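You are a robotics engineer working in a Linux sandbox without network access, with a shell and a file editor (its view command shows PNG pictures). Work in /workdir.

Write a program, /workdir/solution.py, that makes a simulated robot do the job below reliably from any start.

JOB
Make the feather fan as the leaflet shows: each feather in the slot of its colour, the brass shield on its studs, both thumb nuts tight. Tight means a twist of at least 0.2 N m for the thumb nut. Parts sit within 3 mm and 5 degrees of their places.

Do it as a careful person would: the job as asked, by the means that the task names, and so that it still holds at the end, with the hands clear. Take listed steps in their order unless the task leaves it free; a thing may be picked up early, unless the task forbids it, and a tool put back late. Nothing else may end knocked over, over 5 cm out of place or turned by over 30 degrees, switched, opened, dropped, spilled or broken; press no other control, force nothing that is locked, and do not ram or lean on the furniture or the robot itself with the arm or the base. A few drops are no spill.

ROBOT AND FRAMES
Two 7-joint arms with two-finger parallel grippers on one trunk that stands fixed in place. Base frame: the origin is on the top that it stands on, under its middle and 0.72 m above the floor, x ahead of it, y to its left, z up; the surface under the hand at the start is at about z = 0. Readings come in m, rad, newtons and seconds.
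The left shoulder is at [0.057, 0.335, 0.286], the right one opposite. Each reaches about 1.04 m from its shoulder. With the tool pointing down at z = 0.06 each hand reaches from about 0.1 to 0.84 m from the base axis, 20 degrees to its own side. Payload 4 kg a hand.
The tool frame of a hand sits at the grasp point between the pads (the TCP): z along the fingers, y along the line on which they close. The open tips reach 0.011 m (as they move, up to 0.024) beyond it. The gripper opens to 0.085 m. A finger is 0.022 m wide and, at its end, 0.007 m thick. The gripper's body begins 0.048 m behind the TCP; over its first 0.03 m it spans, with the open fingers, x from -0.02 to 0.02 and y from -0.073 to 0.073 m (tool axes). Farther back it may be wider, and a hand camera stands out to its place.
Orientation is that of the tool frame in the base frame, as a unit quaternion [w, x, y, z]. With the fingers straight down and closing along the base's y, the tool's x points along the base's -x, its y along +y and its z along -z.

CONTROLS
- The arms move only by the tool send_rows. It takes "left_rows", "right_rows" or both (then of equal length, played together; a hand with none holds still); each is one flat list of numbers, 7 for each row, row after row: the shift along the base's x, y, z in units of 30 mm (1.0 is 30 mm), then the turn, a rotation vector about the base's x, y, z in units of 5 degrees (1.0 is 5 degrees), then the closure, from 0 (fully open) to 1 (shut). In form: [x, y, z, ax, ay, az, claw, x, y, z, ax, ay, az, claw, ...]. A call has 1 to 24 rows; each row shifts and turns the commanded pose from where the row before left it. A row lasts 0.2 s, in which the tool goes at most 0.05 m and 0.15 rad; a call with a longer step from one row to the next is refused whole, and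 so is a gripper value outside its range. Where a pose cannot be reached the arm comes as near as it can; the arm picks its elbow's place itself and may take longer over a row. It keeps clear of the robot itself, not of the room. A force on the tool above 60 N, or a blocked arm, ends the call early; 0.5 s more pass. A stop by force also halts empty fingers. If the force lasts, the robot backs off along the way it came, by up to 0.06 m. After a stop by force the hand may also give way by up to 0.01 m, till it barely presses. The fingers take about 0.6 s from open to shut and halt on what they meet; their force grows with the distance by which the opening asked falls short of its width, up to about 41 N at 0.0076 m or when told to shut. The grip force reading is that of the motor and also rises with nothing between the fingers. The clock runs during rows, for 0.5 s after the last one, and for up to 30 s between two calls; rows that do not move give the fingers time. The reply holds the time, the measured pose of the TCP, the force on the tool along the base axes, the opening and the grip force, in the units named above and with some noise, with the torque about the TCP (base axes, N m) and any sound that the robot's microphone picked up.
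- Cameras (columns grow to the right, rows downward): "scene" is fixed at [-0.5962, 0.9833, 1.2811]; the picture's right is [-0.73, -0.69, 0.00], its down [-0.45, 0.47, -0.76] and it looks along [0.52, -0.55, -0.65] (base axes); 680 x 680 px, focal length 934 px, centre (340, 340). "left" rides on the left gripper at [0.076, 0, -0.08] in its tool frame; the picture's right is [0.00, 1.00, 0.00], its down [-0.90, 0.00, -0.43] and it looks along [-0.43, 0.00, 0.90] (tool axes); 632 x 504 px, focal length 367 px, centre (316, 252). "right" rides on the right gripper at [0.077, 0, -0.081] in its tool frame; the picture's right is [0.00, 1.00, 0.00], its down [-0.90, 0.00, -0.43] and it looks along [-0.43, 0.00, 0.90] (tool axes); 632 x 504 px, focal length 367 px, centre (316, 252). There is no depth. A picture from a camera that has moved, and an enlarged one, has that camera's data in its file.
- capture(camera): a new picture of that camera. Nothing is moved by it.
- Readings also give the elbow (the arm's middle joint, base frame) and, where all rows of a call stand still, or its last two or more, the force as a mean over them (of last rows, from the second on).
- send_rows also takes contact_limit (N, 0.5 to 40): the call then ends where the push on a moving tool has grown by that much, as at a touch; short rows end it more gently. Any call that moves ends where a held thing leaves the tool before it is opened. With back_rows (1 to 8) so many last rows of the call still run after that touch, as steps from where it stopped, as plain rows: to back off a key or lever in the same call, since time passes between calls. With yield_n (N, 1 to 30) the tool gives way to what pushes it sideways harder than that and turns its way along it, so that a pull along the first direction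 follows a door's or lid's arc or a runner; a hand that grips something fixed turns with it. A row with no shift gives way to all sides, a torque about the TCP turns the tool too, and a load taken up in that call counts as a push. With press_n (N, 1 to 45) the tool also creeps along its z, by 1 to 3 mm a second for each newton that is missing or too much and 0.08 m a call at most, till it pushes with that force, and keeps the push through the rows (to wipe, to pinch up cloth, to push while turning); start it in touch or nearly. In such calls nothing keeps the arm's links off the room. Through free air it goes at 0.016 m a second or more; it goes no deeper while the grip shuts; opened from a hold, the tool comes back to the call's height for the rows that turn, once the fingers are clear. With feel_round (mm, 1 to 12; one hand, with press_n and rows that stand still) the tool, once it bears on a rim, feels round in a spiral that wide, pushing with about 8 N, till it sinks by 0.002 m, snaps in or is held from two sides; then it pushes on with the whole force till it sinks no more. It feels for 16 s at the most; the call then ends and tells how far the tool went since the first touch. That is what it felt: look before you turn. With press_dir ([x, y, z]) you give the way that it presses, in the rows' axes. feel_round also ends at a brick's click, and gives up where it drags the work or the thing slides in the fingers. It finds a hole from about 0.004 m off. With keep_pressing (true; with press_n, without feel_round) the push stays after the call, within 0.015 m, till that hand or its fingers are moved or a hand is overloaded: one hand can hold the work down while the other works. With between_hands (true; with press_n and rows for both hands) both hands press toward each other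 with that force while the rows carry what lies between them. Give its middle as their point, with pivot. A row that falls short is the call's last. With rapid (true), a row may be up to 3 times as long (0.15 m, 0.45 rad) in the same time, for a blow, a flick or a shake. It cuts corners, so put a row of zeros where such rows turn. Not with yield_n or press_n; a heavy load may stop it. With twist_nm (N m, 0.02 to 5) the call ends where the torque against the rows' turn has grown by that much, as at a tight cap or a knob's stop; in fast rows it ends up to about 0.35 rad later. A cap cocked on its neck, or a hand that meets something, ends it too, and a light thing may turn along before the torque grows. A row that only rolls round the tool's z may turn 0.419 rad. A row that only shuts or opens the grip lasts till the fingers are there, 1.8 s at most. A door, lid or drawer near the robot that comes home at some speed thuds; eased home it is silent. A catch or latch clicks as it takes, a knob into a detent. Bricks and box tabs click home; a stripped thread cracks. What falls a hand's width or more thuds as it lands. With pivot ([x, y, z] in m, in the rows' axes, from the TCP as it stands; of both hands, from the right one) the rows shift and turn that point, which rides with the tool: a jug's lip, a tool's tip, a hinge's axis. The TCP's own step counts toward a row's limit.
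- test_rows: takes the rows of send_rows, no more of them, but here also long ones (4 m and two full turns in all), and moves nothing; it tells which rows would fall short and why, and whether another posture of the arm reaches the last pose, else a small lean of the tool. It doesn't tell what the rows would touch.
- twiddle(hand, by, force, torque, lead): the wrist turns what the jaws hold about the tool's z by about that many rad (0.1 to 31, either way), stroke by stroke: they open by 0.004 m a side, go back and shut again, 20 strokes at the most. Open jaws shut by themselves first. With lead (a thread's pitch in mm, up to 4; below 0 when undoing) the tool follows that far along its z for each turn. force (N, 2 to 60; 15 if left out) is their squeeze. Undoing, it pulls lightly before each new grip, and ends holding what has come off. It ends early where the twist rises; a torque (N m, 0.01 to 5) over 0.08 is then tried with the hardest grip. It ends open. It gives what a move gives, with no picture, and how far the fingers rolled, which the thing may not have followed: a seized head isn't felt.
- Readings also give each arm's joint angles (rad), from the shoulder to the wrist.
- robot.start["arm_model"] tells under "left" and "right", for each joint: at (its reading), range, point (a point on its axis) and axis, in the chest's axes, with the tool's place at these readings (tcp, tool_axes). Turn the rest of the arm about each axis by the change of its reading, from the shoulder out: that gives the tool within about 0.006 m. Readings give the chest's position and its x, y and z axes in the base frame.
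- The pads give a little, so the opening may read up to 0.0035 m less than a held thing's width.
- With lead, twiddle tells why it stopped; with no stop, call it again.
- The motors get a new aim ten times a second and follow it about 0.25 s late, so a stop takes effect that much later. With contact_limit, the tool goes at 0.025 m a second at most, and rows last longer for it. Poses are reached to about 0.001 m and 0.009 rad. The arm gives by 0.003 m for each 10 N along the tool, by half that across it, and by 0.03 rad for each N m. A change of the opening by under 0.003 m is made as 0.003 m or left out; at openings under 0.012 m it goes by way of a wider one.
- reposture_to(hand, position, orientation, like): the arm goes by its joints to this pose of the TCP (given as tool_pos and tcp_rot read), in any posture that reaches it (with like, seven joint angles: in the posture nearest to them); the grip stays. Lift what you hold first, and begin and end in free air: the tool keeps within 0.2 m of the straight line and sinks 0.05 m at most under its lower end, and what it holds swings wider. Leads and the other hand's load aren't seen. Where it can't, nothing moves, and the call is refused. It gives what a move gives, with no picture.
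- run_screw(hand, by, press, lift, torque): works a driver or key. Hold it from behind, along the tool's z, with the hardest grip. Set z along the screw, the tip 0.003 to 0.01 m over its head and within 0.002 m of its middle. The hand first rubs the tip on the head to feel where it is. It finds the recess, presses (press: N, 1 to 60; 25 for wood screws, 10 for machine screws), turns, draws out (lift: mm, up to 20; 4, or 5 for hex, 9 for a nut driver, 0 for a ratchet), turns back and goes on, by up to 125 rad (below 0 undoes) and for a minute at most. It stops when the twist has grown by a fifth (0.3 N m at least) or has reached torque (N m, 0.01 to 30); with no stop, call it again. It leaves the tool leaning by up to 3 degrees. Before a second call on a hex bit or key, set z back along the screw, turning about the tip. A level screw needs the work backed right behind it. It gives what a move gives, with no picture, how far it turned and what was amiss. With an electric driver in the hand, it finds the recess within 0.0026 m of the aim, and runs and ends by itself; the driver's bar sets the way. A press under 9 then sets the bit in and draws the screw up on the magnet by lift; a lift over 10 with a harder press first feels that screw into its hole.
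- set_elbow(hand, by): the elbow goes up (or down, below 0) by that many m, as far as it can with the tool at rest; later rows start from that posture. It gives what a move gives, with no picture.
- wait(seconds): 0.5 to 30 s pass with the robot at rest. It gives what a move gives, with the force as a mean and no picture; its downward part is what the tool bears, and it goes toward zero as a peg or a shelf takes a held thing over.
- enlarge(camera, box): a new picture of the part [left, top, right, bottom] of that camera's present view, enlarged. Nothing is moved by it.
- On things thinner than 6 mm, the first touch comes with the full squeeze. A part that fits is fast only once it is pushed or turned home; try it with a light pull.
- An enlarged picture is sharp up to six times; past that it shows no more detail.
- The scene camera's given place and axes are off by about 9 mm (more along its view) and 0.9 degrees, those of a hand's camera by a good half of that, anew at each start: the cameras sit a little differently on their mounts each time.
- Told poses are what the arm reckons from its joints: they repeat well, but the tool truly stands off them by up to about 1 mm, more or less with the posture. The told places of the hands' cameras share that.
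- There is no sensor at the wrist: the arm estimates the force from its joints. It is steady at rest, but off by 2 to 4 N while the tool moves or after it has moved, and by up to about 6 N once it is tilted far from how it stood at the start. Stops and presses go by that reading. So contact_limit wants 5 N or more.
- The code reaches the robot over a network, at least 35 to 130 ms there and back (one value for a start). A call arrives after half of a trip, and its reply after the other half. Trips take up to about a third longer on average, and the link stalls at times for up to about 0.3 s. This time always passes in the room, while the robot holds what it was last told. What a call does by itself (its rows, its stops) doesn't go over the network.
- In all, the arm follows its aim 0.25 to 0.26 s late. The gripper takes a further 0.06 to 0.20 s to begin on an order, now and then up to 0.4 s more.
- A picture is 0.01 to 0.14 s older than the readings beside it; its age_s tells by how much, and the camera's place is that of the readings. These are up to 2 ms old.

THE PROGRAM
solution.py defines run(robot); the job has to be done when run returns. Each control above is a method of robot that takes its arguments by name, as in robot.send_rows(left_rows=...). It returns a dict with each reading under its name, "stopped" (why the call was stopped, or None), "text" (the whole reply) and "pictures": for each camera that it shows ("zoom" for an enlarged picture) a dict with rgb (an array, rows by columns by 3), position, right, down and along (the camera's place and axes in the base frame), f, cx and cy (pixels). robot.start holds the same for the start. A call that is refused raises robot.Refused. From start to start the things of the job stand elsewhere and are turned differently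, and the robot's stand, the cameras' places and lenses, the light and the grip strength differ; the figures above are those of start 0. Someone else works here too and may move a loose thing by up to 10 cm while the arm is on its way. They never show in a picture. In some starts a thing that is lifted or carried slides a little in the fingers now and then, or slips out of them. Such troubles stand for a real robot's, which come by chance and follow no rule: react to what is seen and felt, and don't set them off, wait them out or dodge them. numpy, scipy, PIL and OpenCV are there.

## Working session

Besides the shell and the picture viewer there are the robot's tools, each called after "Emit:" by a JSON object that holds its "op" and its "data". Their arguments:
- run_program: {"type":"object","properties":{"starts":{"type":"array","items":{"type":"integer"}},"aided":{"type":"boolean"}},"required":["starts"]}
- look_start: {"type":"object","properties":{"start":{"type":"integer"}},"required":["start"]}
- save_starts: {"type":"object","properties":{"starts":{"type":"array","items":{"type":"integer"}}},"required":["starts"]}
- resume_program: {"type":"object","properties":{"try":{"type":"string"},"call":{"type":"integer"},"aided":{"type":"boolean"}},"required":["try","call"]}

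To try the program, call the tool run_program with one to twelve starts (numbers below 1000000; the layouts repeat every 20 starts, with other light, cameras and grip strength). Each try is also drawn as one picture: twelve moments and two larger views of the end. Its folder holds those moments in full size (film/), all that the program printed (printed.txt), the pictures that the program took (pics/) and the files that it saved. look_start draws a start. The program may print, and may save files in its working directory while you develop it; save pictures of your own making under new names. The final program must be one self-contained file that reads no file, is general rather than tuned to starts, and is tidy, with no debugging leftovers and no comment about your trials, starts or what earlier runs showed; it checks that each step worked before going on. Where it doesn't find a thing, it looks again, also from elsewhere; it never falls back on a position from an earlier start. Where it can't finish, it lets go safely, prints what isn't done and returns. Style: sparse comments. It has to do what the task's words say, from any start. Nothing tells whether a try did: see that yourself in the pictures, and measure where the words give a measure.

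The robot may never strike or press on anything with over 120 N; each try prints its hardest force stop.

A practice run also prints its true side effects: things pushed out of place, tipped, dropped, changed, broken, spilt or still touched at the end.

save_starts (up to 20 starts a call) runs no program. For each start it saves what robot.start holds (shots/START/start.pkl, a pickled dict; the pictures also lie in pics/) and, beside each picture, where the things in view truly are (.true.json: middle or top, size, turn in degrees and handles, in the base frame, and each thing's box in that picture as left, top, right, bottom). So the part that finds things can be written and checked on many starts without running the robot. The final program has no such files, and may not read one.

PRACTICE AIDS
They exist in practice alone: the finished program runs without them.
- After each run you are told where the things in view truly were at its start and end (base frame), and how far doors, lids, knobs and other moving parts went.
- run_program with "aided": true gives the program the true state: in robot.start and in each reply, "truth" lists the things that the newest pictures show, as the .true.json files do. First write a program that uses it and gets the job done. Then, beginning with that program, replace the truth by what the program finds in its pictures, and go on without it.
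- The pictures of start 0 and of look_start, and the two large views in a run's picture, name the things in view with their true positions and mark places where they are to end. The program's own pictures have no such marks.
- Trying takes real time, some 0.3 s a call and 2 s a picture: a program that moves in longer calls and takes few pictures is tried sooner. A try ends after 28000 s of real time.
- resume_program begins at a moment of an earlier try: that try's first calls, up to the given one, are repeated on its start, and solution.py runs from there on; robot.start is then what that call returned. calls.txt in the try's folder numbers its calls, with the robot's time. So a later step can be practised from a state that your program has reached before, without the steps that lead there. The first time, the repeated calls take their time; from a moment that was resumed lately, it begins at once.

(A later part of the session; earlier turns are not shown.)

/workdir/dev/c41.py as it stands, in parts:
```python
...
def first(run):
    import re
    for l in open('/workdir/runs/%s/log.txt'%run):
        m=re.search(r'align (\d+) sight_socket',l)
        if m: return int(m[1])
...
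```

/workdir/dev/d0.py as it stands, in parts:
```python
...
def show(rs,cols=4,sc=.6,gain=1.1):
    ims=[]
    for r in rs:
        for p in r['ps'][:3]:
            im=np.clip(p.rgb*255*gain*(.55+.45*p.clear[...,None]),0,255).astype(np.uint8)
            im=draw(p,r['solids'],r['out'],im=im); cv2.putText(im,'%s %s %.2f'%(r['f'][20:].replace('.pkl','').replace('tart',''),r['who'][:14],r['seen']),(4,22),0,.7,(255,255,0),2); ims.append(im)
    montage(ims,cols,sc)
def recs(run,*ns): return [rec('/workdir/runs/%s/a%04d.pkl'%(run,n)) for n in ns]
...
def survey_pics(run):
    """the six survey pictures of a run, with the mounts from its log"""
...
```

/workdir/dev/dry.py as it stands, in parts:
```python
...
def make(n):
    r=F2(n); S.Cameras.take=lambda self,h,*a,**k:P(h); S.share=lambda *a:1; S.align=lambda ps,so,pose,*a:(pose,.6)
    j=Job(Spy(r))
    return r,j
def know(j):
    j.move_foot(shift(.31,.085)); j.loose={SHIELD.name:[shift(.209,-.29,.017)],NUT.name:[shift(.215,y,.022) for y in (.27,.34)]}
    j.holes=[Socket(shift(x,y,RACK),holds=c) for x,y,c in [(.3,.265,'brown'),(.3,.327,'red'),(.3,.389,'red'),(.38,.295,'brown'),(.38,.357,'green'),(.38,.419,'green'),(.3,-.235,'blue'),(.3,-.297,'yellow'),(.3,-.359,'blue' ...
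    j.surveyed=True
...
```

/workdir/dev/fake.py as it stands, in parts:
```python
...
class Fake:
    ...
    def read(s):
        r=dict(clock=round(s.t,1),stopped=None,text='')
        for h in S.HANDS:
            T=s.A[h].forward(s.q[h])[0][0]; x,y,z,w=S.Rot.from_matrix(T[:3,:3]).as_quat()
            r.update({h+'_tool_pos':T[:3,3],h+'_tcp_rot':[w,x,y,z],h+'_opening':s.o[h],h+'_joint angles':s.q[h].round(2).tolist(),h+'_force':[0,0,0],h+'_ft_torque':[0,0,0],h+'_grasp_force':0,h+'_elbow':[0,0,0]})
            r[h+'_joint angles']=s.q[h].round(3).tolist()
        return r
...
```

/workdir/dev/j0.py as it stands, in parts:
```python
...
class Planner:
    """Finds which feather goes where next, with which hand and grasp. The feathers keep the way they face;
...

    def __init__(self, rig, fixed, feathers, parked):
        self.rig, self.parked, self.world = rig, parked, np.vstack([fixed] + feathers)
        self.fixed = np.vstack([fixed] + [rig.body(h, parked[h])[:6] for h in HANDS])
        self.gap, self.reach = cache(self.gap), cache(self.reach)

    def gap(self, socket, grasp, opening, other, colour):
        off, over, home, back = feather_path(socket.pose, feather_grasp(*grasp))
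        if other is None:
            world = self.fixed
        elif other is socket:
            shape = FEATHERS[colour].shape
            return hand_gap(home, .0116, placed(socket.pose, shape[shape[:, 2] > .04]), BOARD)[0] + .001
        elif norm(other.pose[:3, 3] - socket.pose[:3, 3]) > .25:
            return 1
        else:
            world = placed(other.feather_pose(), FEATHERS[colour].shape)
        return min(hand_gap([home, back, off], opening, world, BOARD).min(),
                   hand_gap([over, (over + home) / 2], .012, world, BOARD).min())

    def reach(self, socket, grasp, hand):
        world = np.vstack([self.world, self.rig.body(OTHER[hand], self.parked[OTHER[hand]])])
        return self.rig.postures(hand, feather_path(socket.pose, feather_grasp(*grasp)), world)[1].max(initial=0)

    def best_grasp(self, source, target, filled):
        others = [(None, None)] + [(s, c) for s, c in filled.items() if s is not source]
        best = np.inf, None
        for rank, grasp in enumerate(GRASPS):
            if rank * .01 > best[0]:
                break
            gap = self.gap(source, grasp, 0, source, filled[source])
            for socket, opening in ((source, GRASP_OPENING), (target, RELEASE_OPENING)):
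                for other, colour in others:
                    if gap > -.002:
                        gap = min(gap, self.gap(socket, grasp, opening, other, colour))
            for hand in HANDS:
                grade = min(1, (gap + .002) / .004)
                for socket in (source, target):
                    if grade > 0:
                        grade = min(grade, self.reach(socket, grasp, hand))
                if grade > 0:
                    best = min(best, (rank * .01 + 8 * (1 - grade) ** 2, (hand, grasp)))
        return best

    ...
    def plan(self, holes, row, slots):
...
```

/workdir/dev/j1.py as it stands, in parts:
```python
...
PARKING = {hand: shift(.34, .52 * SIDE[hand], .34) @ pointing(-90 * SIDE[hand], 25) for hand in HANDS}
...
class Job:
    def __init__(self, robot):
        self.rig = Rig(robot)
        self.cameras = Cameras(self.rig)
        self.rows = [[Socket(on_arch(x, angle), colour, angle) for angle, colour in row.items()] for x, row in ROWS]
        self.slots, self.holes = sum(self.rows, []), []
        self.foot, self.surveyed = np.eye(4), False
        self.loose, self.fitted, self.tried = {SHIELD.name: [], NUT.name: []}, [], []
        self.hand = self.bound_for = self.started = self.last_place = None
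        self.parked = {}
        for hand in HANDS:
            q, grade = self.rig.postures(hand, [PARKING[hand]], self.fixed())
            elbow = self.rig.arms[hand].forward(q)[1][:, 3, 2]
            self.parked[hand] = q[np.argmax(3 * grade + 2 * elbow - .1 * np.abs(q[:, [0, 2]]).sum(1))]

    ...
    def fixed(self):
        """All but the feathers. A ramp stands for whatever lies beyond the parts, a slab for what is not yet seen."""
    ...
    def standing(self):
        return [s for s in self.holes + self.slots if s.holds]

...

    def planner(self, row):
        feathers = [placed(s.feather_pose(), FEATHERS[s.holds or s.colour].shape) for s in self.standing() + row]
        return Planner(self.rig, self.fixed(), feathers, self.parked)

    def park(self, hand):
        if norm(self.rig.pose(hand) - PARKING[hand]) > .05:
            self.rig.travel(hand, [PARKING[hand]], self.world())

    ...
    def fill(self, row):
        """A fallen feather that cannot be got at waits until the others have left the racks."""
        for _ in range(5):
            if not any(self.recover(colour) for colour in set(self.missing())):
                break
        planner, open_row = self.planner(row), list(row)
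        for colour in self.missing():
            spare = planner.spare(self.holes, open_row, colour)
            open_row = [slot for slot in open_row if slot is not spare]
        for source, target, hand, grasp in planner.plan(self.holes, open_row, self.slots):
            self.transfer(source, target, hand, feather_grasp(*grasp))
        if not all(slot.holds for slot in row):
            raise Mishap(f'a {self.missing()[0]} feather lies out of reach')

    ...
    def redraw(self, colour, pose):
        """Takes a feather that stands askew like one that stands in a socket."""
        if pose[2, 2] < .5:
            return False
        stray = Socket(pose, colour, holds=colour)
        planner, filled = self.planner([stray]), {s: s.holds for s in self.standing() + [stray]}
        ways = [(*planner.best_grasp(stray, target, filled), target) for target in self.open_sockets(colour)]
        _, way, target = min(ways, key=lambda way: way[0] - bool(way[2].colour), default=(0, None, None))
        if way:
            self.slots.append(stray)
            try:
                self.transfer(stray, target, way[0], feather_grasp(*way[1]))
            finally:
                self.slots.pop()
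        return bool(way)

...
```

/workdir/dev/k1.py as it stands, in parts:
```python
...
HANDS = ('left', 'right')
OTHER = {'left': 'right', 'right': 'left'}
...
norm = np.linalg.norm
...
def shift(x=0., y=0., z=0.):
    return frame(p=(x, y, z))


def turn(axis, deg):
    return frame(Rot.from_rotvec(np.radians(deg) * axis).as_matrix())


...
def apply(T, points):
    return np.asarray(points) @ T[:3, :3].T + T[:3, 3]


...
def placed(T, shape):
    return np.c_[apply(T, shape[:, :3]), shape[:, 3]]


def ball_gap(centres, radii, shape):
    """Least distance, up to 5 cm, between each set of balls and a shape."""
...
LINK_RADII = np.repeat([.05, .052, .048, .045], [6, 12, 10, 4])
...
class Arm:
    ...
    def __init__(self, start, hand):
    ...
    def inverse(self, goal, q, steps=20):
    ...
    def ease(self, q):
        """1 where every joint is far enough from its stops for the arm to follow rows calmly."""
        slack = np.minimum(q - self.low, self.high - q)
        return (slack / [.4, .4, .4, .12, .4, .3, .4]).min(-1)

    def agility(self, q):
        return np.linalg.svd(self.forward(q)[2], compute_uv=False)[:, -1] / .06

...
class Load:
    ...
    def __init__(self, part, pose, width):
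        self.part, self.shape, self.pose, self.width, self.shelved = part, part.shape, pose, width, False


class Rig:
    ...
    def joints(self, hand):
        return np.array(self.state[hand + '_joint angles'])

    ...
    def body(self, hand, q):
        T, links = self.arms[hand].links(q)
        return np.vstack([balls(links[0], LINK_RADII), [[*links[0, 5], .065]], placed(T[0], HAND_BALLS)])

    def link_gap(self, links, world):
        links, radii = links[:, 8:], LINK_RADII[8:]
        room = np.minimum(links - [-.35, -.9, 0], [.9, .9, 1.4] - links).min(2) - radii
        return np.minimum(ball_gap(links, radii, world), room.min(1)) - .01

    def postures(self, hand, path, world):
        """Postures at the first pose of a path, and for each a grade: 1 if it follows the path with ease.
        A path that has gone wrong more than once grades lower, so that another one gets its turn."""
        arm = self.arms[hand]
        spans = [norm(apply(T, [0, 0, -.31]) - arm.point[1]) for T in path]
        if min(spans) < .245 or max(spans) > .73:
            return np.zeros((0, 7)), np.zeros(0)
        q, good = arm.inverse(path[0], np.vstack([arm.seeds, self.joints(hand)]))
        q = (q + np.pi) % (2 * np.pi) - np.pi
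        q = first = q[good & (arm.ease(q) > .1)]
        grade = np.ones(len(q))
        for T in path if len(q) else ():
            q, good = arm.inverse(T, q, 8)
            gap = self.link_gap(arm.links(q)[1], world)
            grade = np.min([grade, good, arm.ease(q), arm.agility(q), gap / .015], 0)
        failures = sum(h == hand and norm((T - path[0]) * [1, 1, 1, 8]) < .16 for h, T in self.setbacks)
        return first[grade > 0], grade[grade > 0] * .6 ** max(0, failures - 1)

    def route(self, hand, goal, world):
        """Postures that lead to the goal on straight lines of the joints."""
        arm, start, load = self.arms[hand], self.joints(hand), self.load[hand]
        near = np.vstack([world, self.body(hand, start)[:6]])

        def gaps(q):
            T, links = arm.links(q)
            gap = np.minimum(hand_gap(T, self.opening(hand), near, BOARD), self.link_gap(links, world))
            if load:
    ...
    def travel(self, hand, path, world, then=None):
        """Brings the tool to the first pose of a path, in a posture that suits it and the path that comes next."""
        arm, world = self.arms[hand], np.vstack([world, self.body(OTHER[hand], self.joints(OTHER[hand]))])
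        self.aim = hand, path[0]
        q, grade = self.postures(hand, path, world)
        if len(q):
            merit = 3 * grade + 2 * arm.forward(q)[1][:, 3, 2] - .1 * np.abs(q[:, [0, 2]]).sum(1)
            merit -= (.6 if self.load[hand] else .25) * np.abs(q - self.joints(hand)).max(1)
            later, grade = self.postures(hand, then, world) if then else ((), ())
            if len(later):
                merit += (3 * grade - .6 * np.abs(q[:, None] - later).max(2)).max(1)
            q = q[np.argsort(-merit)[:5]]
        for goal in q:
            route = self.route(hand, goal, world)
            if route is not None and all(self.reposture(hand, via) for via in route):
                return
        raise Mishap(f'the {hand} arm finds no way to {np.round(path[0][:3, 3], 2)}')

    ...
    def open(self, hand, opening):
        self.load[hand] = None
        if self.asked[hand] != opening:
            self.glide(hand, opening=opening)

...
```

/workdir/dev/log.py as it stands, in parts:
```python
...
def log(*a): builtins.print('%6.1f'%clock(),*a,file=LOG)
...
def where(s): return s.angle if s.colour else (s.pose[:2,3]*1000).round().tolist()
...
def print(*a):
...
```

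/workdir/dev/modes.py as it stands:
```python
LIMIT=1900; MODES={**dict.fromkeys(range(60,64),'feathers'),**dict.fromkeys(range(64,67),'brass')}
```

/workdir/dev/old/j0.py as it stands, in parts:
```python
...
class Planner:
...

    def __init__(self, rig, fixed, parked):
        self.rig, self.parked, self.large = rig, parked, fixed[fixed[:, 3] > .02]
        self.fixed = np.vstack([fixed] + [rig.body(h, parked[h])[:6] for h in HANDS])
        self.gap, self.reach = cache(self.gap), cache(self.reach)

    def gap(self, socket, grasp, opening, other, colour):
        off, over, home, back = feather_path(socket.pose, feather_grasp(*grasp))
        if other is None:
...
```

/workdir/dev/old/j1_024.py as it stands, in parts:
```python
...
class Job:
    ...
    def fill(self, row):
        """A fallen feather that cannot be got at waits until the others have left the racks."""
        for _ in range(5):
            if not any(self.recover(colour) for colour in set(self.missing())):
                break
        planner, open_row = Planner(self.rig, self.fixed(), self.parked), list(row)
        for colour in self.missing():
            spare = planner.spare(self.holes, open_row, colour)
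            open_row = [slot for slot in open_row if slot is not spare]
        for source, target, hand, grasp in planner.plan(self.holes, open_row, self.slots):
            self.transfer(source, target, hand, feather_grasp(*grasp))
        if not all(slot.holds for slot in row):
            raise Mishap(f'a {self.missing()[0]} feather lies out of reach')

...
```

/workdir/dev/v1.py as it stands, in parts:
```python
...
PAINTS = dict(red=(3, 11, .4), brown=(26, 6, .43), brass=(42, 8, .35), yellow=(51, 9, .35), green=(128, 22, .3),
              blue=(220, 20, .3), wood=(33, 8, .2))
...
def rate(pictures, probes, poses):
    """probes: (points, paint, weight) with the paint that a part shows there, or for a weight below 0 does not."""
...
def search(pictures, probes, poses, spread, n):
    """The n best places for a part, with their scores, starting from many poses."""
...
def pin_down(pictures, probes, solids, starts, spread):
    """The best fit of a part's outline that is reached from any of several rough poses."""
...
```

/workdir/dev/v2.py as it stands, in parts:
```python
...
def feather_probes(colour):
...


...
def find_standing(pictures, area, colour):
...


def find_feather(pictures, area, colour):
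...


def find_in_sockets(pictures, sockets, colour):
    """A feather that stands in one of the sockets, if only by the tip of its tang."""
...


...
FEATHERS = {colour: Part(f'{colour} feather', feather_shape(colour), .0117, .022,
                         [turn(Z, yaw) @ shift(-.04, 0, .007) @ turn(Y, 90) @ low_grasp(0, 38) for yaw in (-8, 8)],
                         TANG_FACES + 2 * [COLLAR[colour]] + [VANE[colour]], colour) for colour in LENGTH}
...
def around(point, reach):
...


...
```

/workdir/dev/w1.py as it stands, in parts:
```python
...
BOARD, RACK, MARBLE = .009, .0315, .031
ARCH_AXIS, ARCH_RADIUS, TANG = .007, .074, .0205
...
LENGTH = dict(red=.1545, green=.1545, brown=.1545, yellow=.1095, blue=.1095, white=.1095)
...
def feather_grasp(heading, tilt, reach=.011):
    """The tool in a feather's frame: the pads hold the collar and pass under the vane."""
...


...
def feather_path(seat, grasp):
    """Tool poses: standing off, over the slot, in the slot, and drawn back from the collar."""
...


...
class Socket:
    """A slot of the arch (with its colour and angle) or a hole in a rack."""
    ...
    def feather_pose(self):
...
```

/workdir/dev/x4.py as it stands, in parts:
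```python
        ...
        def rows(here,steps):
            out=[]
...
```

```bash
cd /workdir/dev; cat > c49.py <<'E'
exec(open('/workdir/dev/dry.py').read().split("if __name__")[0])
r,j=make(0); know(j)
row=j.rows[0]
full=j.planner(row); bare=Planner(j.rig,j.fixed(),[],j.parked)
for name,pl in (('bare',bare),('full',full)):
    t=time.time(); plan=pl.plan(j.holes,row,j.slots); print(name,time.time()-t)
    filled={s:s.holds for s in j.holes}
    for s,tg,h,g in plan:
        c=filled[s]
        W=lambda f:np.vstack([j.fixed(),j.rig.body(OTHER[h],j.parked[OTHER[h]])]+[placed(k.feather_pose(),FEATHERS[v].shape) for k,v in f.items()])
        a=j.rig.postures(h,feather_path(s.pose,feather_grasp(*g)),W(filled))[1].max(initial=0)
        del filled[s]
        b=j.rig.postures(h,feather_path(tg.pose,feather_grasp(*g)),W(filled))[1].max(initial=0)
        filled[tg]=c
        print(c,where(s),where(tg),h,g,'bare %.2f %.2f full %.2f %.2f actual %.2f %.2f'%(bare.reach(s,g,h),bare.reach(tg,g,h),full.reach(s,g,h),full.reach(tg,g,h),a,b))
E
python c49.py
```

```text
bare 10.823906898498535
red [300.0, 389.0] -40 left (-75, 42) bare 1.00 1.00 full 1.00 0.76 actual 1.00 1.00
green [380.0, 357.0] -24 left (195, 30) bare 1.00 0.87 full 1.00 0.87 actual 1.00 0.87
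brown [380.0, 295.0] -8 left (195, 30) bare 1.00 1.00 full 1.00 1.00 actual 1.00 1.00
brown [300.0, 265.0] 8 left (195, 30) bare 1.00 1.00 full 0.00 1.00 actual 1.00 1.00
green [380.0, 419.0] 24 left (-105, 42) bare 1.00 1.00 full 1.00 0.00 actual 1.00 1.00
red [300.0, 327.0] 40 left (195, 30) bare 1.00 1.00 full 0.00 1.00 actual 1.00 1.00
full 16.431371927261353
red [300.0, 389.0] -40 left (-75, 35) bare 1.00 1.00 full 1.00 1.00 actual 1.00 1.00
green [380.0, 419.0] -24 left (195, 30) bare 1.00 0.87 full 1.00 0.87 actual 1.00 0.87
red [300.0, 327.0] [380.0, 419.0] left (-75, 42) bare 1.00 1.00 full 1.00 1.00 actual 1.00 1.00
red [380.0, 419.0] 40 left (165, 30) bare 1.00 1.00 full 1.00 1.00 actual 1.00 1.00
green [380.0, 357.0] 24 left (165, 30) bare 1.00 1.00 full 1.00 1.00 actual 1.00 1.00
brown [380.0, 295.0] 8 left (165, 30) bare 1.00 1.00 full 1.00 1.00 actual 1.00 1.00
brown [300.0, 265.0] -8 right (15, 35) bare 0.78 1.00 full 0.78 1.00 actual 0.78 1.00
```

```bash
cd /workdir/dev; python - <<'E'
import re
s=open('k1.py').read()
old=s[s.index("    def link_gap(self, links, world):"):s.index("    def route(self, hand, goal, world):")]
new='''    def link_gap(self, links, world):
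        """links: for each posture, one or more sets of the balls that make up the arm."""
        links = links[..., 8:, :].reshape(len(links), -1, 3)
        radii = np.resize(LINK_RADII[8:], links.shape[1])
        room = np.minimum(links - [-.35, -.9, 0], [.9, .9, 1.4] - links).min(2) - radii
        return np.minimum(ball_gap(links, radii, world), room.min(1)) - .01

    def postures(self, hand, path, world):
        """Postures at the first pose of a path, for each a grade (1 if it follows the path with ease) and where its
        links pass. A path that has gone wrong more than once grades lower, so that another one gets its turn."""
        arm, none = self.arms[hand], (np.zeros((0, 7)), np.zeros(0), None)
        spans = [norm(apply(T, [0, 0, -.31]) - arm.point[1]) for T in path]
        if min(spans) < .245 or max(spans) > .73:
            return none
        q, good = arm.inverse(path[0], np.vstack([arm.seeds, self.joints(hand)]))
        q = (q + np.pi) % (2 * np.pi) - np.pi
        q = first = q[good & (arm.ease(q) > .1)]
        if not len(q):
            return none
        grade, links = np.ones(len(q)), []
        for T in path:
            q, good = arm.inverse(T, q, 8)
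            grade = np.min([grade, good, arm.ease(q), arm.agility(q)], 0)
            links.append(arm.links(q)[1])
        links = np.stack(links, 1)
        grade = np.minimum(grade, self.link_gap(links, world) / .015)
        failures = sum(h == hand and norm((T - path[0]) * [1, 1, 1, 8]) < .16 for h, T in self.setbacks)
        return first[grade > 0], grade[grade > 0] * .6 ** max(0, failures - 1), links[grade > 0]

'''
s=s.replace(old,new)
s=s.replace("        q, grade = self.postures(hand, path, world)\n","        q, grade, _ = self.postures(hand, path, world)\n")
s=s.replace("later, grade = self.postures(hand, then, world) if then else ((), ())","later, grade, _ = self.postures(hand, then, world) if then else ((), (), ())")
open('k1.py','w').write(s)

s=open('j0.py').read()
old=s[s.index("    def __init__(self, rig, fixed, feathers, parked):"):s.index("    def gap(")]
new='''    def __init__(self, rig, fixed, parked):
        bodies = {hand: rig.body(hand, parked[hand]) for hand in HANDS}
        self.rig, self.fixed = rig, np.vstack([fixed] + [body[:6] for body in bodies.values()])
        self.worlds = {hand: np.vstack([fixed, bodies[OTHER[hand]]]) for hand in HANDS}
        self.gap, self.postures, self.reach = cache(self.gap), cache(self.postures), cache(self.reach)

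'''
s=s.replace(old,new)
old=s[s.index("    def reach(self, socket, grasp, hand):"):s.index("    def best_grasp(")]
new='''    def postures(self, socket, grasp, hand):
        return self.rig.postures(hand, feather_path(socket.pose, feather_grasp(*grasp)), self.worlds[hand])

    def reach(self, socket, grasp, hand, other, colour):
        _, grades, links = self.postures(socket, grasp, hand)
        if other is None or not len(grades):
            return grades
        return self.rig.link_gap(links, placed(other.feather_pose(), FEATHERS[colour].shape)) / .015

'''
s=s.replace(old,new)
s=s.replace("""                        grade = min(grade, self.reach(socket, grasp, hand))
""","""                        grades = np.min([self.reach(socket, grasp, hand, *other) for other in others], 0)
                        grade = min(grade, grades.max(initial=0))
""")
open('j0.py','w').write(s)
s=open('j1.py').read()
old=s[s.index("    def planner(self, row):"):s.index("    def park(")]
s=s.replace(old,'')
s=s.replace("self.planner(row), list(row)","Planner(self.rig, self.fixed(), self.parked), list(row)")
s=s.replace("planner, filled = self.planner([stray]), {s: s.holds for s in self.standing() + [stray]}","planner, filled = Planner(self.rig, self.fixed(), self.parked), {s: s.holds for s in self.standing() + [stray]}")
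s=s.replace("q, grade = self.rig.postures(hand, [PARKING[hand]], self.fixed())","q, grade, _ = self.rig.postures(hand, [PARKING[hand]], self.fixed())")
open('j1.py','w').write(s)
E
grep -n "postures(" *.py | grep -v "^c[0-9]" | head -20
./build.sh log.py start.py modes.py e24.py
cat > c49.py <<'E'
exec(open('/workdir/dev/dry.py').read().split("if __name__")[0])
r,j=make(0); know(j)
for row in j.rows:
    pl=Planner(j.rig,j.fixed(),j.parked)
    t=time.time(); plan=pl.plan(j.holes,row,j.slots); print(time.time()-t)
    for s,tg,h,g in plan:
        print(s.holds,where(s),where(tg),h,g); tg.holds,s.holds=s.holds,None
E
python c49.py
```

```text
j0.py:29:    def postures(self, socket, grasp, hand):
j0.py:30:        return self.rig.postures(hand, feather_path(socket.pose, feather_grasp(*grasp)), self.worlds[hand])
j0.py:33:        _, grades, links = self.postures(socket, grasp, hand)
j1.py:22:            q, grade, _ = self.rig.postures(hand, [PARKING[hand]], self.fixed())
j1.py:55:        return min(room, self.rig.postures(hand, path, np.vstack([world, bodies[OTHER[hand]]]))[1].max(initial=0))
k1.py:229:    def postures(self, hand, path, world):
k1.py:312:        q, grade, _ = self.postures(hand, path, world)
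k1.py:316:            later, grade, _ = self.postures(hand, then, world) if then else ((), (), ())
s1.py:29:def postures(h,T,opening,world):
s1.py:44:                    r=postures(h,T@grasp(psi,th),.016,world)
s2.py:13:            a=postures(h,shift(*rack[n],.0315)@G,.022,W1); b=postures(h,slot(0,phi)@G,.016,W2)
t1.py:18:    q,m=rig.postures(h,[T],fixed); el=rig.arms[h].forward(q)[1][:,3,2]
t3.py:10:    m=rig.postures(h,path,np.vstack([W,rig.body(OTHER[h],P.parked[OTHER[h]])]))[1].max(initial=0)
t6.py:12:            q,m=rig.postures(h,[T@G(x) for x in np.linspace(a,b,5)],np.vstack([W,rig.body(OTHER[h],P.parked[OTHER[h]])]))
x0.py:16:            q,m=rig.postures(h,[P.park_pose(h)],P.fixed()); el=rig.arms[h].forward(q)[1][:,3,2]
1816 /workdir/solution.py
14.223384141921997
red [300.0, 389.0] -40 left (-75, 42)
green [380.0, 357.0] -24 left (195, 30)
brown [380.0, 295.0] -8 left (195, 30)
brown [300.0, 265.0] 8 left (195, 30)
green [380.0, 419.0] 24 left (-105, 42)
red [300.0, 327.0] 40 left (195, 30)
20.11705231666565
yellow [380.0, -265.0] [380.0, 419.0] left (-105, 42)
yellow [380.0, 419.0] 32 right (45, 35)
blue [300.0, -235.0] [380.0, 357.0] left (195, 30)
blue [380.0, 357.0] 16 right (15, 25)
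yellow [300.0, -297.0] -32 left (-45, 35)
white [380.0, -327.0] [380.0, -265.0] right (165, 30)
white [380.0, -265.0] 0 left (15, 25)
blue [300.0, -359.0] [300.0, 265.0] left (-105, 42)
blue [300.0, 265.0] -16 right (15, 35)
```

```bash
cd /workdir; ls -d tries/024* runs/024* 2>/dev/null | head; cat dev/lg.py; for n in 57 59; do grep "##" $(ls -d */024_start$n)/log.txt | cut -c1-90; echo; done; cat dev/d0.py; cat dev/c45.py
```

```text
runs/024_start55
runs/024_start56
runs/024_start57
runs/024_start58
runs/024_start59
runs/024_start60
runs/024_start61
runs/024_start62
runs/024_start63
runs/024_start64
import sys,re
run,a,b=sys.argv[1],float(sys.argv[2]),float(sys.argv[3]); skip=sys.argv[4] if len(sys.argv)>4 else 'xxxx'
for l in open('/workdir/runs/%s/log.txt'%run):
    l=re.sub(' +',' ',l.strip()).replace("{'contact_limit': ",'L').replace('} stopped in','').replace('true-est ','').replace('[ ','[')
    try: t=float(l.split()[0])
    except: t=a
    if a<=t<=b and not re.search(skip,l): print(l[:170])
  95.5 ## red [299.0, 388.0] -> -40 left (-75, 42) call 35 real 167
 161.9 ## green [378.0, 359.0] -> -24 left (-165, 30) call 60 real 273
 199.0 ## brown [378.0, 295.0] -> -8 left (-165, 30) call 82 real 337
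 225.3 ## brown [297.0, 265.0] -> 8 left (-165, 35) call 100 real 387
 250.1 ## green [378.0, 419.0] -> 24 left (-105, 42) call 118 real 437
 279.6 ## red [299.0, 328.0] -> 40 left (-165, 30) call 137 real 495
 305.6 ## yellow [376.0, -262.0] -> [300.0, 265.0] left (-105, 42) call 156 real 582
 357.7 ## yellow [300.0, 265.0] -> 32 right (45, 35) call 177 real 667
 394.0 ## blue [298.0, -232.0] -> [380.0, 357.0] left (-165, 30) call 198 real 736
 435.7 ## blue [380.0, 357.0] -> 16 right (15, 25) call 220 real 805
 472.2 ## yellow [298.0, -297.0] -> -32 left (-45, 35) call 242 real 871
 514.8 ## white [379.0, -325.0] -> [379.0, -265.0] right (165, 30) call 264 real 944
 552.2 ## white [379.0, -265.0] -> 0 left (15, 25) call 285 real 1012
 590.5 ## blue [300.0, -358.0] -> [299.0, 266.0] left (-105, 42) call 307 real 1084
 629.5 ## blue [299.0, 266.0] -> -16 right (15, 35) call 326 real 1164

  96.1 ## red [298.0, 389.0] -> -40 left (-75, 42) call 36 real 156
 162.5 ## green [379.0, 358.0] -> -24 left (-165, 30) call 61 real 252
 201.3 ## brown [376.0, 295.0] -> -8 left (-165, 30) call 82 real 320
 227.8 ## brown [301.0, 263.0] -> 8 left (-165, 30) call 100 real 374
 252.2 ## green [379.0, 419.0] -> 24 left (-105, 42) call 118 real 426
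 280.6 ## red [300.0, 327.0] -> 40 left (-165, 30) call 137 real 487
 307.1 ## yellow [378.0, -265.0] -> [301.0, 265.0] left (-105, 42) call 156 real 566
 358.2 ## yellow [301.0, 265.0] -> 32 right (45, 35) call 177 real 649
 393.7 ## blue [299.0, -234.0] -> [381.0, 357.0] left (-165, 30) call 198 real 710
 435.1 ## blue [381.0, 357.0] -> 16 right (15, 25) call 220 real 782
 470.5 ## yellow [297.0, -297.0] -> -32 left (-15, 22) call 241 real 850
 510.1 ## white [377.0, -330.0] -> [380.0, -266.0] right (165, 30) call 262 real 917
 548.6 ## white [380.0, -266.0] -> 0 left (15, 25) call 284 real 992
 586.6 ## blue [298.0, -359.0] -> [300.0, 264.0] left (-105, 42) call 306 real 1061
 626.0 ## blue [300.0, 264.0] -> -16 right (15, 35) call 325 real 1143

import os; os.environ['OMP_NUM_THREADS']='1';os.environ['OPENBLAS_NUM_THREADS']='1'
import pickle,glob,sys,time
def use(*fs):
    for f in fs: exec(compile(open('/workdir/dev/'+f).read(),f,'exec'),globals())
use('k1.py','w1.py')
np.set_printoptions(precision=3,suppress=True,linewidth=200)
def load(f): return pickle.load(open(f,'rb'))
def files(p): return sorted(glob.glob('/workdir/runs/'+p))
def montage(ims,cols,sc=1):
    ims=[cv2.resize(i,(int(632*sc),int(504*sc)),interpolation=cv2.INTER_AREA) for i in ims]
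    while len(ims)%cols: ims.append(ims[0]*0)
    cv2.imwrite('/workdir/pics/m.png',np.vstack([np.hstack(ims[i:i+cols]) for i in range(0,len(ims),cols)])[...,::-1])
use('v1.py','v2.py')
from functools import cache
@cache
def cast_of(d,h):
    fs=sorted(glob.glob(d+'/shot_*survey_'+h+'.pkl')) or sorted(glob.glob(d+'/shot_*lying*.pkl'))
    return colour_cast(load(fs[0])['pic']['rgb'])
def pic(f,mount=np.eye(4)):
    s=load(f); h=s['cam']; T=s['tool'][h]
    p=Picture(s['pic'],h,mount,cast_of(os.path.dirname(f),h)).hide(fingers(s['opening'][h]),T); p.s=s; p.tool=T; return p
def draw(p,solids,pose,col=(0,255,255),im=None,gain=1.4):
    im=np.clip(p.rgb*255*gain,0,255).astype(np.uint8) if im is None else im
    for u in p.project(p.outline(solids,pose)[0]): cv2.circle(im,tuple((u*16).astype(int)),20,col,-1,cv2.LINE_AA,4)
    return im
def vec(T): return np.r_[T[:3,3]*1000,np.degrees(Rot.from_matrix(T[:3,:3]).as_rotvec())]
def rec(f):
    r=load(f); ps=[]
    for d in r['ps']:
        p=Picture.__new__(Picture); p.rgb=np.float32(cv2.imdecode(d['jpg'],1))/220; p.clear=cv2.imdecode(d['clear'],0); p.maps={}
        for k in ('pose','told','f','centre','hand'): setattr(p,k,d[k])
        ps.append(p)
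    r['ps']=ps; r['solids']=[Solid(*s) for s in r['solids']]; r['f']=f; return r
def show(rs,cols=4,sc=.6,gain=1.1):
    ims=[]
    for r in rs:
        for p in r['ps'][:3]:
            im=np.clip(p.rgb*255*gain*(.55+.45*p.clear[...,None]),0,255).astype(np.uint8)
            im=draw(p,r['solids'],r['out'],im=im); cv2.putText(im,'%s %s %.2f'%(r['f'][20:].replace('.pkl','').replace('tart',''),r['who'][:14],r['seen']),(4,22),0,.7,(255,255,0),2); ims.append(im)
    montage(ims,cols,sc)
def recs(run,*ns): return [rec('/workdir/runs/%s/a%04d.pkl'%(run,n)) for n in ns]
import json
def survey_pics(run):
    """the six survey pictures of a run, with the mounts from its log"""
    import re
    line=[l for l in open('/workdir/runs/%s/log.txt'%run) if 'SURVEY' in l][0]
    ms=[np.array([float(v) for v in a.split(',')]) for a in re.findall(r'array\(\[([^\]]*)\]\)',line)[:2]]
    M={h:nudge(np.r_[m[:3]/1000,np.radians(m[3:])]) for h,m in zip(HANDS,ms)}; ps=[]; cast={}
    for f in [f for f in files(run+'/pics/*.png') if '000_' not in f][:6]:
        d=json.load(open(f[:-3]+'json')); d['rgb']=cv2.imread(f)[...,::-1]; h=f[:-4].split('_')[-1]
        cast.setdefault(h,colour_cast(d['rgb'])); p=Picture(d,h,M[h],cast[h]); p.hide(fingers(.085),p.told@inv(CAMERA)); ps.append(p)
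    return ps
def hsv_at(p,pts):
    i=p.pixels(pts); ok=p.clear[i]>0
    if ok.sum()<len(pts)/2: return None
    return np.median(cv2.cvtColor(p.rgb[i][ok][None],cv2.COLOR_RGB2HSV)[0],0).round(2).tolist()
def zoomed(p,solids,pose,gain=1.1):
    im=np.clip(p.rgb*255*gain*(.55+.45*p.clear[...,None]),0,255).astype(np.uint8)
    return draw(p,solids,pose,im=im) if solids else im
exec(open('d0.py').read())
import re
part=int(sys.argv[1]); jobs=[]
for f in sorted(glob.glob('/workdir/runs/02[34]_start*/log.txt')):
    ns=[int(m[1]) for m in (re.search(r'align (\d+) examine',l) for l in open(f)) if m]
    jobs+=[(f.split('/')[3],n) for n in ns]
def err(r,c,T):
    mid=apply(T,[0,0,(LENGTH[c]-TANG)/2]); ts=[t for t in r['truth'] if t['name']==c+' feather']
    if not ts: return 999,0
    t=min(ts,key=lambda t:norm(t['centre']-mid)); return 1000*norm(t['centre']-mid),t['tilt']
seen_keys=set(); out=[]
for run,n in jobs[part::2]:
    r=recs(run,n)[0]
    if len(r['ps'])<2 or r['spread'][0]!=3: continue
    c=r['solids'][-1].paint; pose=r['pose']
    key=(run,c,tuple((apply(pose,.05*Z)*100).round()),int(pose[2,2]*5))
    if key in seen_keys: continue
    seen_keys.add(key); ps=r['ps']; pr=feather_probes(c); t=time.time()
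    level_axis=unit(np.cross(Z,pose[:3,2])); pv=shift(*apply(pose,.015*Z))
    starts=np.array([shift(z=h)@pv@turn(level_axis,p)@inv(pv)@pose@turn(Z,roll) for h in (-.012,0,.012) for p in range(-36,37,9) for roll in (0,60,120)])
    best=search(ps,pr,starts,(4,4,4,4,4,10),1)[0][1]
    T,s=pin_down(ps,pr,FEATHERS[c].look,[best@turn(Z,roll) for roll in range(0,180,30)],(3,3,3,3,3,6))
    e0,tilt=err(r,c,r['out']); e1,_=err(r,c,T)
    print(run[2:],n,c,'old %.2f r%.2f e%.0f | new %.2f r%.2f e%.0f'%(r['seen'],rate(ps,pr,[r['out']])[0],e0,s,rate(ps,pr,[T])[0],e1),'tilt',tilt,'roll %.1f'%abs(T[2,1]),'%.0fs'%(time.time()-t),flush=True)
```

```bash
cd /workdir/dev; cat > c50.py <<'E'
exec(open('d0.py').read())
part=int(sys.argv[1])
runs=[f.split('/')[3] for f in sorted(glob.glob('/workdir/runs/02[234]_start*/log.txt')) if 'SURVEY' in open(f).read()]
W=np.array([[.1,-.55],[.55,.55]])
for run in runs[part::2]:
    try: ps=survey_pics(run)
    except Exception as e: print(run,e); continue
    out=[]
    for least in (.5,.43):
        PAINTS['brown']=(26,6,least)
        for p in ps: p.maps={}
        f=find_standing(ps,W,'brown')
        out.append(' '.join('%.2f%s'%(s,'*' if min(norm(T[:2,3]-t) for t in ([.3,.265],[.38,.295]))<.008 else '') for s,T in f[:4]))
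    print(run,out,flush=True)
E
(python c50.py 0 > /tmp/a0.txt 2>&1 &  python c50.py 1 > /tmp/a1.txt 2>&1; wait); cat /tmp/a0.txt /tmp/a1.txt | sort
```

```text
023_start43 ['0.86* 0.84* 0.47 0.46', '0.87* 0.87* 0.54 0.54']
023_start44 ['0.90* 0.88* 0.54 0.49', '0.88* 0.86* 0.59 0.56']
023_start45 ['0.87* 0.86* 0.43 0.42', '0.88* 0.87* 0.54 0.54']
023_start46 ['0.86* 0.85* 0.61 0.58', '0.87* 0.84* 0.66 0.66']
023_start47 ['0.85* 0.84* 0.51 0.48', '0.83* 0.83* 0.58 0.57']
023_start48 ['0.83* 0.83* 0.50 0.48', '0.82* 0.80* 0.59 0.55']
023_start49 ['0.86* 0.85* 0.47 0.46', '0.86* 0.83* 0.58 0.53']
023_start50 ['0.85* 0.83* 0.50 0.48', '0.83* 0.82* 0.61 0.58']
023_start51 ['0.90* 0.89* 0.51 0.50', '0.88* 0.87* 0.58 0.54']
023_start52 ['0.86* 0.84* 0.49 0.49', '0.84* 0.83* 0.61 0.53']
023_start53 ['0.90* 0.89* 0.54 0.53', '0.89* 0.87* 0.59 0.59']
023_start54 ['0.89* 0.83* 0.63 0.51', '0.90* 0.81* 0.65 0.57']
024_start55 ['0.87* 0.86* 0.47 0.46', '0.86* 0.84* 0.54 0.52']
024_start56 ['0.86* 0.85* 0.49 0.45', '0.87* 0.84* 0.57 0.54']
024_start57 ['0.91* 0.88* 0.48 0.48', '0.88* 0.88* 0.56 0.54']
024_start58 ['0.84* 0.76* 0.42 0.39', '0.83* 0.78* 0.54 0.50']
024_start59 ['0.86* 0.85* 0.52 0.52', '0.86* 0.83* 0.60 0.56']
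024_start60 ['0.87* 0.86* 0.52 0.51', '0.88* 0.85* 0.60 0.59']
024_start61 ['0.90* 0.90* 0.51 0.51', '0.90* 0.88* 0.57 0.55']
024_start62 ['0.89* 0.87* 0.67 0.56', '0.87* 0.86* 0.71 0.60']
024_start63 ['0.86* 0.78* 0.48 0.46', '0.84* 0.80* 0.59 0.54']
024_start64 ['0.89* 0.89* 0.46 0.45', '0.89* 0.88* 0.56 0.53']
024_start65 ['0.90* 0.90* 0.65 0.51', '0.89* 0.88* 0.65 0.58']
024_start66 ['0.89* 0.87* 0.53 0.51', '0.88* 0.88* 0.57 0.57']
```

```bash
cd /workdir/dev; cat > c51.py <<'E'
exec(open('d0.py').read())
import re
part=int(sys.argv[1]); jobs=[]
for f in sorted(glob.glob('/workdir/runs/02[34]_start*/log.txt')):
    ns=[int(m[1]) for m in (re.search(r'align (\d+) examine',l) for l in open(f)) if m]
    jobs+=[(f.split('/')[3],n) for n in ns]
def err(r,c,T):
    mid=apply(T,[0,0,(LENGTH[c]-TANG)/2]); ts=[t for t in r['truth'] if t['name']==c+' feather']
    if not ts: return 999,0
    t=min(ts,key=lambda t:norm(t['centre']-mid)); return 1000*norm(t['centre']-mid),t['tilt']
holes=[Socket(shift(x,y,RACK)) for x,y in [(.3,.265),(.3,.327),(.3,.389),(.38,.295),(.38,.357),(.38,.419),(.3,-.235),(.3,-.297),(.3,-.359),(.38,-.265),(.38,-.327)]]
seen_keys=set(); todo=[]
for run,n in jobs:
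    r=recs(run,n)[0]
    if len(r['ps'])<2 or r['spread'][0]!=3: continue
    c=r['solids'][-1].paint; pose=r['pose']
    key=(run,c,tuple((apply(pose,.05*Z)*50).round()))
    if key in seen_keys: continue
    seen_keys.add(key); todo.append((run,n))
for run,n in todo[part::2]:
    r=recs(run,n)[0]; c=r['solids'][-1].paint; pose=r['pose']; ps=r['ps']; pr=feather_probes(c); t=time.time()
    middle=apply(pose,.05*Z)
    found=find_feather(ps,around(middle,.1),c)[:4]+find_in_sockets(ps,holes,c)
    starts=[T@turn(Z,roll) for T in [pose]+[T for _,T in found] for roll in range(0,180,30)]
    T,s=pin_down(ps,pr,FEATHERS[c].look,starts,(3,3,3,3,3,6))
    e0,tilt=err(r,c,r['out']); e1,tilt=err(r,c,T)
    print(run[2:],n,c,'old %.2f e%.0f | new %.2f r%.2f e%.0f'%(r['seen'],e0,s,rate(ps,pr,[T])[0],e1),'tilt',tilt,'roll %.1f'%abs(T[2,1]),'%.0fs'%(time.time()-t),flush=True)
E
(timeout 550 python c51.py 0 > /tmp/b0.txt 2>&1 &  timeout 550 python c51.py 1 > /tmp/b1.txt 2>&1; wait); cat /tmp/b0.txt /tmp/b1.txt | sort
```

```text
3_start43 117 red old 0.56 e1 | new 0.56 r1.18 e1 tilt 93 roll 0.0 11s
3_start43 137 brown old 0.35 e2 | new 0.41 r1.07 e2 tilt 92 roll 0.0 9s
3_start43 175 yellow old 0.12 e113 | new 0.22 r0.06 e6 tilt 0 roll 0.0 8s
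3_start43 179 yellow old 0.11 e101 | new 0.23 r0.04 e1 tilt 0 roll 0.0 8s
3_start43 187 yellow old 0.31 e4 | new 0.32 r0.65 e1 tilt 80 roll 0.2 8s
3_start43 212 yellow old 0.44 e1 | new 0.44 r0.69 e1 tilt 72 roll 0.9 9s
3_start43 237 blue old 0.51 e2 | new 0.51 r1.20 e2 tilt 93 roll 0.0 9s
3_start43 30 green old 0.38 e1 | new 0.36 r1.01 e1 tilt 92 roll 0.0 9s
3_start43 64 red old 0.31 e6 | new 0.44 r0.74 e1 tilt 82 roll 1.0 8s
3_start44 24 red old 0.54 e2 | new 0.54 r1.18 e2 tilt 81 roll 0.2 8s
3_start46 131 green old 0.47 e1 | new 0.45 r1.11 e1 tilt 93 roll 0.0 8s
3_start46 166 green old 0.19 e15 | new 0.42 r0.69 e1 tilt 82 roll 1.0 8s
3_start46 175 green old 0.13 e59 | new 0.41 r0.68 e2 tilt 82 roll 1.0 7s
3_start46 29 green old 0.29 e5 | new 0.41 r0.78 e2 tilt 82 roll 1.0 8s
3_start46 31 green old 0.28 e4 | new 0.41 r0.72 e1 tilt 82 roll 1.0 8s
3_start46 33 green old 0.20 e14 | new 0.41 r0.73 e1 tilt 82 roll 1.0 8s
3_start46 52 green old 0.12 e47 | new 0.41 r0.73 e2 tilt 82 roll 1.0 8s
3_start46 54 green old 0.10 e66 | new 0.40 r0.71 e2 tilt 82 roll 1.0 7s
3_start46 56 green old 0.13 e45 | new 0.42 r0.75 e2 tilt 82 roll 1.0 7s
3_start47 144 green old 0.47 e1 | new 0.44 r1.00 e1 tilt 93 roll 0.0 9s
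3_start47 176 red old 0.48 e1 | new 0.48 r1.06 e1 tilt 99 roll 0.1 9s
3_start47 258 white old 0.46 e1 | new 0.47 r1.06 e1 tilt 93 roll 0.0 8s
3_start47 278 white old 0.46 e2 | new 0.47 r1.13 e2 tilt 110 roll 0.0 7s
3_start47 293 white old 0.25 e291 | new 0.28 r0.86 e211 tilt 97 roll 0.1 7s
3_start47 295 white old 0.19 e213 | new 0.23 r0.65 e271 tilt 97 roll 0.5 8s
3_start47 297 white old 0.19 e206 | new 0.27 r-0.03 e198 tilt 97 roll 1.0 8s
3_start47 305 white old 0.29 e389 | new 0.29 r0.71 e389 tilt 97 roll 0.4 5s
3_start47 307 white old 0.25 e387 | new 0.27 r0.54 e388 tilt 97 roll 0.2 5s
3_start47 317 white old 0.20 e361 | new 0.31 r0.00 e200 tilt 97 roll 0.0 7s
3_start47 319 white old 0.18 e394 | new 0.23 r0.79 e376 tilt 97 roll 0.2 5s
3_start47 321 white old 0.21 e284 | new 0.27 r0.25 e295 tilt 97 roll 0.8 8s
3_start47 332 white old 0.23 e374 | new 0.25 r0.86 e381 tilt 97 roll 0.4 7s
3_start47 344 white old 0.28 e391 | new 0.28 r0.63 e390 tilt 97 roll 0.1 7s
3_start47 346 white old 0.15 e361 | new 0.23 r0.39 e361 tilt 97 roll 0.2 6s
3_start47 395 white old 0.21 e287 | new 0.26 r0.78 e210 tilt 97 roll 0.7 8s
3_start47 406 white old 0.23 e208 | new 0.24 r0.02 e199 tilt 97 roll 1.0 8s
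3_start47 408 white old 0.22 e290 | new 0.27 r0.77 e290 tilt 97 roll 0.9 8s
3_start47 44 brown old 0.39 e1 | new 0.42 r1.02 e1 tilt 92 roll 0.0 9s
3_start47 445 white old 0.18 e229 | new 0.26 r0.33 e277 tilt 97 roll 0.9 8s
3_start47 455 white old 0.25 e372 | new 0.31 r0.78 e390 tilt 97 roll 0.1 6s
3_start47 467 white old 0.19 e354 | new 0.25 r0.51 e360 tilt 97 roll 0.4 6s
3_start47 53 brown old 0.34 e1 | new 0.38 r1.00 e1 tilt 92 roll 0.0 9s
3_start47 76 green old 0.30 e6 | new 0.43 r0.75 e1 tilt 82 roll 1.0 8s
3_start48 87 blue old 0.38 e3 | new 0.39 r1.13 e2 tilt 83 roll 0.8 8s
3_start49 139 white old 0.28 e151 | new 0.29 r-0.00 e138 tilt 80 roll 1.0 6s
3_start49 141 white old 0.28 e5 | new 0.27 r0.91 e116 tilt 80 roll 0.5 6s
3_start49 143 white old 0.25 e149 | new 0.26 r0.55 e149 tilt 80 roll 0.3 5s
3_start49 159 white old 0.22 e377 | new 0.26 r-0.00 e374 tilt 80 roll 1.0 6s
3_start49 161 white old 0.17 e388 | new 0.28 r0.95 e361 tilt 80 roll 0.3 7s
3_start49 163 white old 0.16 e378 | new 0.29 r0.20 e371 tilt 80 roll 1.0 7s
3_start49 180 white old 0.49 e3 | new 0.50 r1.20 e3 tilt 93 roll 0.0 7s
3_start49 189 white old 0.48 e0 | new 0.48 r1.20 e1 tilt 93 roll 0.0 6s
3_start49 210 blue old 0.43 e1 | new 0.43 r1.13 e1 tilt 109 roll 0.0 8s
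3_start49 234 white old 0.43 e0 | new 0.43 r1.16 e0 tilt 106 roll 0.5 8s
3_start49 58 red old 0.50 e3 | new 0.50 r1.18 e3 tilt 102 roll 0.0 9s
3_start49 87 yellow old 0.42 e1 | new 0.43 r1.17 e1 tilt 108 roll 0.1 8s
3_start50 101 green old 0.13 e51 | new 0.36 r0.61 e1 tilt 82 roll 1.0 7s
3_start50 103 green old 0.11 e54 | new 0.34 r0.59 e1 tilt 82 roll 1.0 7s
3_start50 132 green old 0.46 e1 | new 0.42 r0.99 e1 tilt 92 roll 0.0 8s
3_start50 141 green old 0.44 e1 | new 0.40 r0.95 e1 tilt 92 roll 0.0 8s
3_start50 52 green old 0.48 e1 | new 0.44 r0.99 e1 tilt 92 roll 0.0 9s
3_start50 70 green old 0.26 e4 | new 0.37 r0.70 e2 tilt 82 roll 1.0 8s
3_start50 730 green old 0.44 e2 | new 0.40 r0.93 e2 tilt 92 roll 0.0 8s
3_start50 87 green old 0.23 e16 | new 0.37 r0.71 e2 tilt 82 roll 1.0 8s
4_start55 108 green old 0.06 e111 | new 0.16 r0.45 e129 tilt 40 roll 0.6 7s
4_start55 109 green old 0.17 e55 | new 0.19 r0.46 e32 tilt 40 roll 0.6 7s
4_start55 110 green old 0.15 e52 | new 0.21 r0.00 e272 tilt 40 roll 0.0 7s
4_start55 124 green old 0.12 e68 | new 0.19 r0.37 e25 tilt 40 roll 0.9 7s
4_start55 125 green old 0.12 e63 | new 0.20 r0.58 e11 tilt 40 roll 0.7 8s
4_start55 126 green old 0.13 e61 | new 0.22 r0.00 e179 tilt 0 roll 0.2 8s
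4_start55 47 green old 0.11 e83 | new 0.17 r0.33 e52 tilt 40 roll 0.9 8s
4_start55 48 green old 0.10 e225 | new 0.17 r0.01 e341 tilt 40 roll 0.1 5s
4_start55 49 green old 0.14 e53 | new 0.19 r0.27 e69 tilt 40 roll 1.0 8s
4_start55 65 green old 0.09 e68 | new 0.16 r0.27 e69 tilt 40 roll 0.4 7s
4_start55 90 green old 0.10 e217 | new 0.13 r0.03 e328 tilt 40 roll 0.2 5s
4_start55 95 green old 0.12 e107 | new 0.18 r0.01 e176 tilt 0 roll 0.2 8s
4_start58 111 red old 0.55 e1 | new 0.55 r1.20 e1 tilt 92 roll 0.0 10s
4_start58 131 red old 0.59 e0 | new 0.58 r1.20 e0 tilt 92 roll 0.0 10s
4_start60 117 blue old 0.46 e1 | new 0.45 r1.19 e1 tilt 93 roll 0.0 7s
4_start60 163 blue old 0.45 e1 | new 0.44 r1.14 e1 tilt 93 roll 0.0 8s
4_start60 175 white old 0.42 e13 | new 0.51 r1.13 e2 tilt 75 roll 0.1 6s
4_start60 198 white old 0.46 e2 | new 0.47 r1.17 e2 tilt 74 roll 0.1 6s
4_start60 225 white old 0.52 e1 | new 0.52 r1.20 e1 tilt 93 roll 0.0 7s
4_start60 39 green old 0.43 e2 | new 0.39 r1.10 e2 tilt 92 roll 0.0 9s
4_start61 121 blue old 0.33 e21 | new 0.49 r1.18 e2 tilt 102 roll 0.0 7s
4_start61 155 blue old 0.49 e1 | new 0.48 r1.19 e1 tilt 102 roll 0.0 8s
4_start61 193 blue old 0.21 e55 | new 0.49 r1.19 e1 tilt 102 roll 0.0 6s
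4_start61 194 blue old 0.21 e56 | new 0.48 r1.18 e1 tilt 102 roll 0.0 7s
4_start61 195 blue old 0.13 e85 | new 0.48 r1.20 e1 tilt 102 roll 0.1 7s
4_start61 259 blue old 0.31 e16 | new 0.47 r1.19 e2 tilt 102 roll 0.0 6s
4_start61 85 blue old 0.48 e2 | new 0.48 r1.18 e2 tilt 102 roll 0.0 8s
4_start61 98 blue old 0.48 e2 | new 0.48 r1.19 e2 tilt 102 roll 0.0 8s
4_start62 135 brown old 0.34 e1 | new 0.38 r1.02 e1 tilt 92 roll 0.0 9s
4_start62 185 yellow old 0.42 e2 | new 0.42 r1.15 e1 tilt 109 roll 0.0 8s
4_start62 199 yellow old 0.43 e1 | new 0.43 r1.17 e2 tilt 93 roll 0.0 8s
4_start62 249 yellow old 0.50 e1 | new 0.49 r0.61 e1 tilt 80 roll 1.0 6s
4_start62 53 brown old 0.45 e1 | new 0.48 r0.86 e1 tilt 80 roll 0.8 9s
4_start62 61 brown old 0.22 e43 | new 0.48 r0.82 e1 tilt 80 roll 0.8 8s
4_start62 75 brown old 0.21 e104 | new 0.30 r0.74 e11 tilt 80 roll 0.3 8s
4_start63 114 brown old 0.25 e2 | new 0.29 r0.91 e3 tilt 92 roll 0.3 11s
4_start63 115 brown old 0.22 e16 | new 0.26 r0.91 e4 tilt 92 roll 0.7 10s
4_start63 131 brown old 0.16 e196 | new 0.18 r0.47 e174 tilt 0 roll 0.3 8s
4_start63 145 brown old 0.25 e2 | new 0.28 r0.98 e2 tilt 92 roll 0.2 10s
4_start63 157 brown old 0.23 e6 | new 0.27 r0.88 e2 tilt 92 roll 0.3 11s
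4_start63 165 brown old 0.14 e214 | new 0.18 r0.72 e184 tilt 0 roll 0.6 8s
4_start63 221 brown old 0.19 e37 | new 0.26 r1.01 e5 tilt 92 roll 0.0 9s
4_start63 44 brown old 0.24 e5 | new 0.33 r0.59 e15 tilt 82 roll 1.0 8s
4_start63 45 brown old 0.16 e49 | new 0.18 r0.58 e70 tilt 82 roll 0.6 8s
4_start63 46 brown old 0.18 e67 | new 0.24 r0.34 e35 tilt 82 roll 0.7 8s
4_start63 57 brown old 0.12 e85 | new 0.44 r0.61 e4 tilt 82 roll 1.0 7s
4_start63 58 brown old 0.13 e49 | new 0.18 r0.00 e26 tilt 0 roll 0.4 8s
4_start63 59 brown old 0.16 e59 | new 0.16 r0.60 e70 tilt 82 roll 0.8 8s
4_start63 77 brown old 0.16 e58 | new 0.24 r0.37 e91 tilt 82 roll 0.7 8s
4_start63 78 brown old 0.11 e52 | new 0.22 r0.52 e27 tilt 82 roll 0.7 9s
```

```bash
cd /workdir/dev; python - <<'E'
exec(open('d0.py').read())
rs=recs('024_start63',114)+recs('024_start55',109,125)
show(rs,3,.75,1.2)
E
```

```text
(no output)
```

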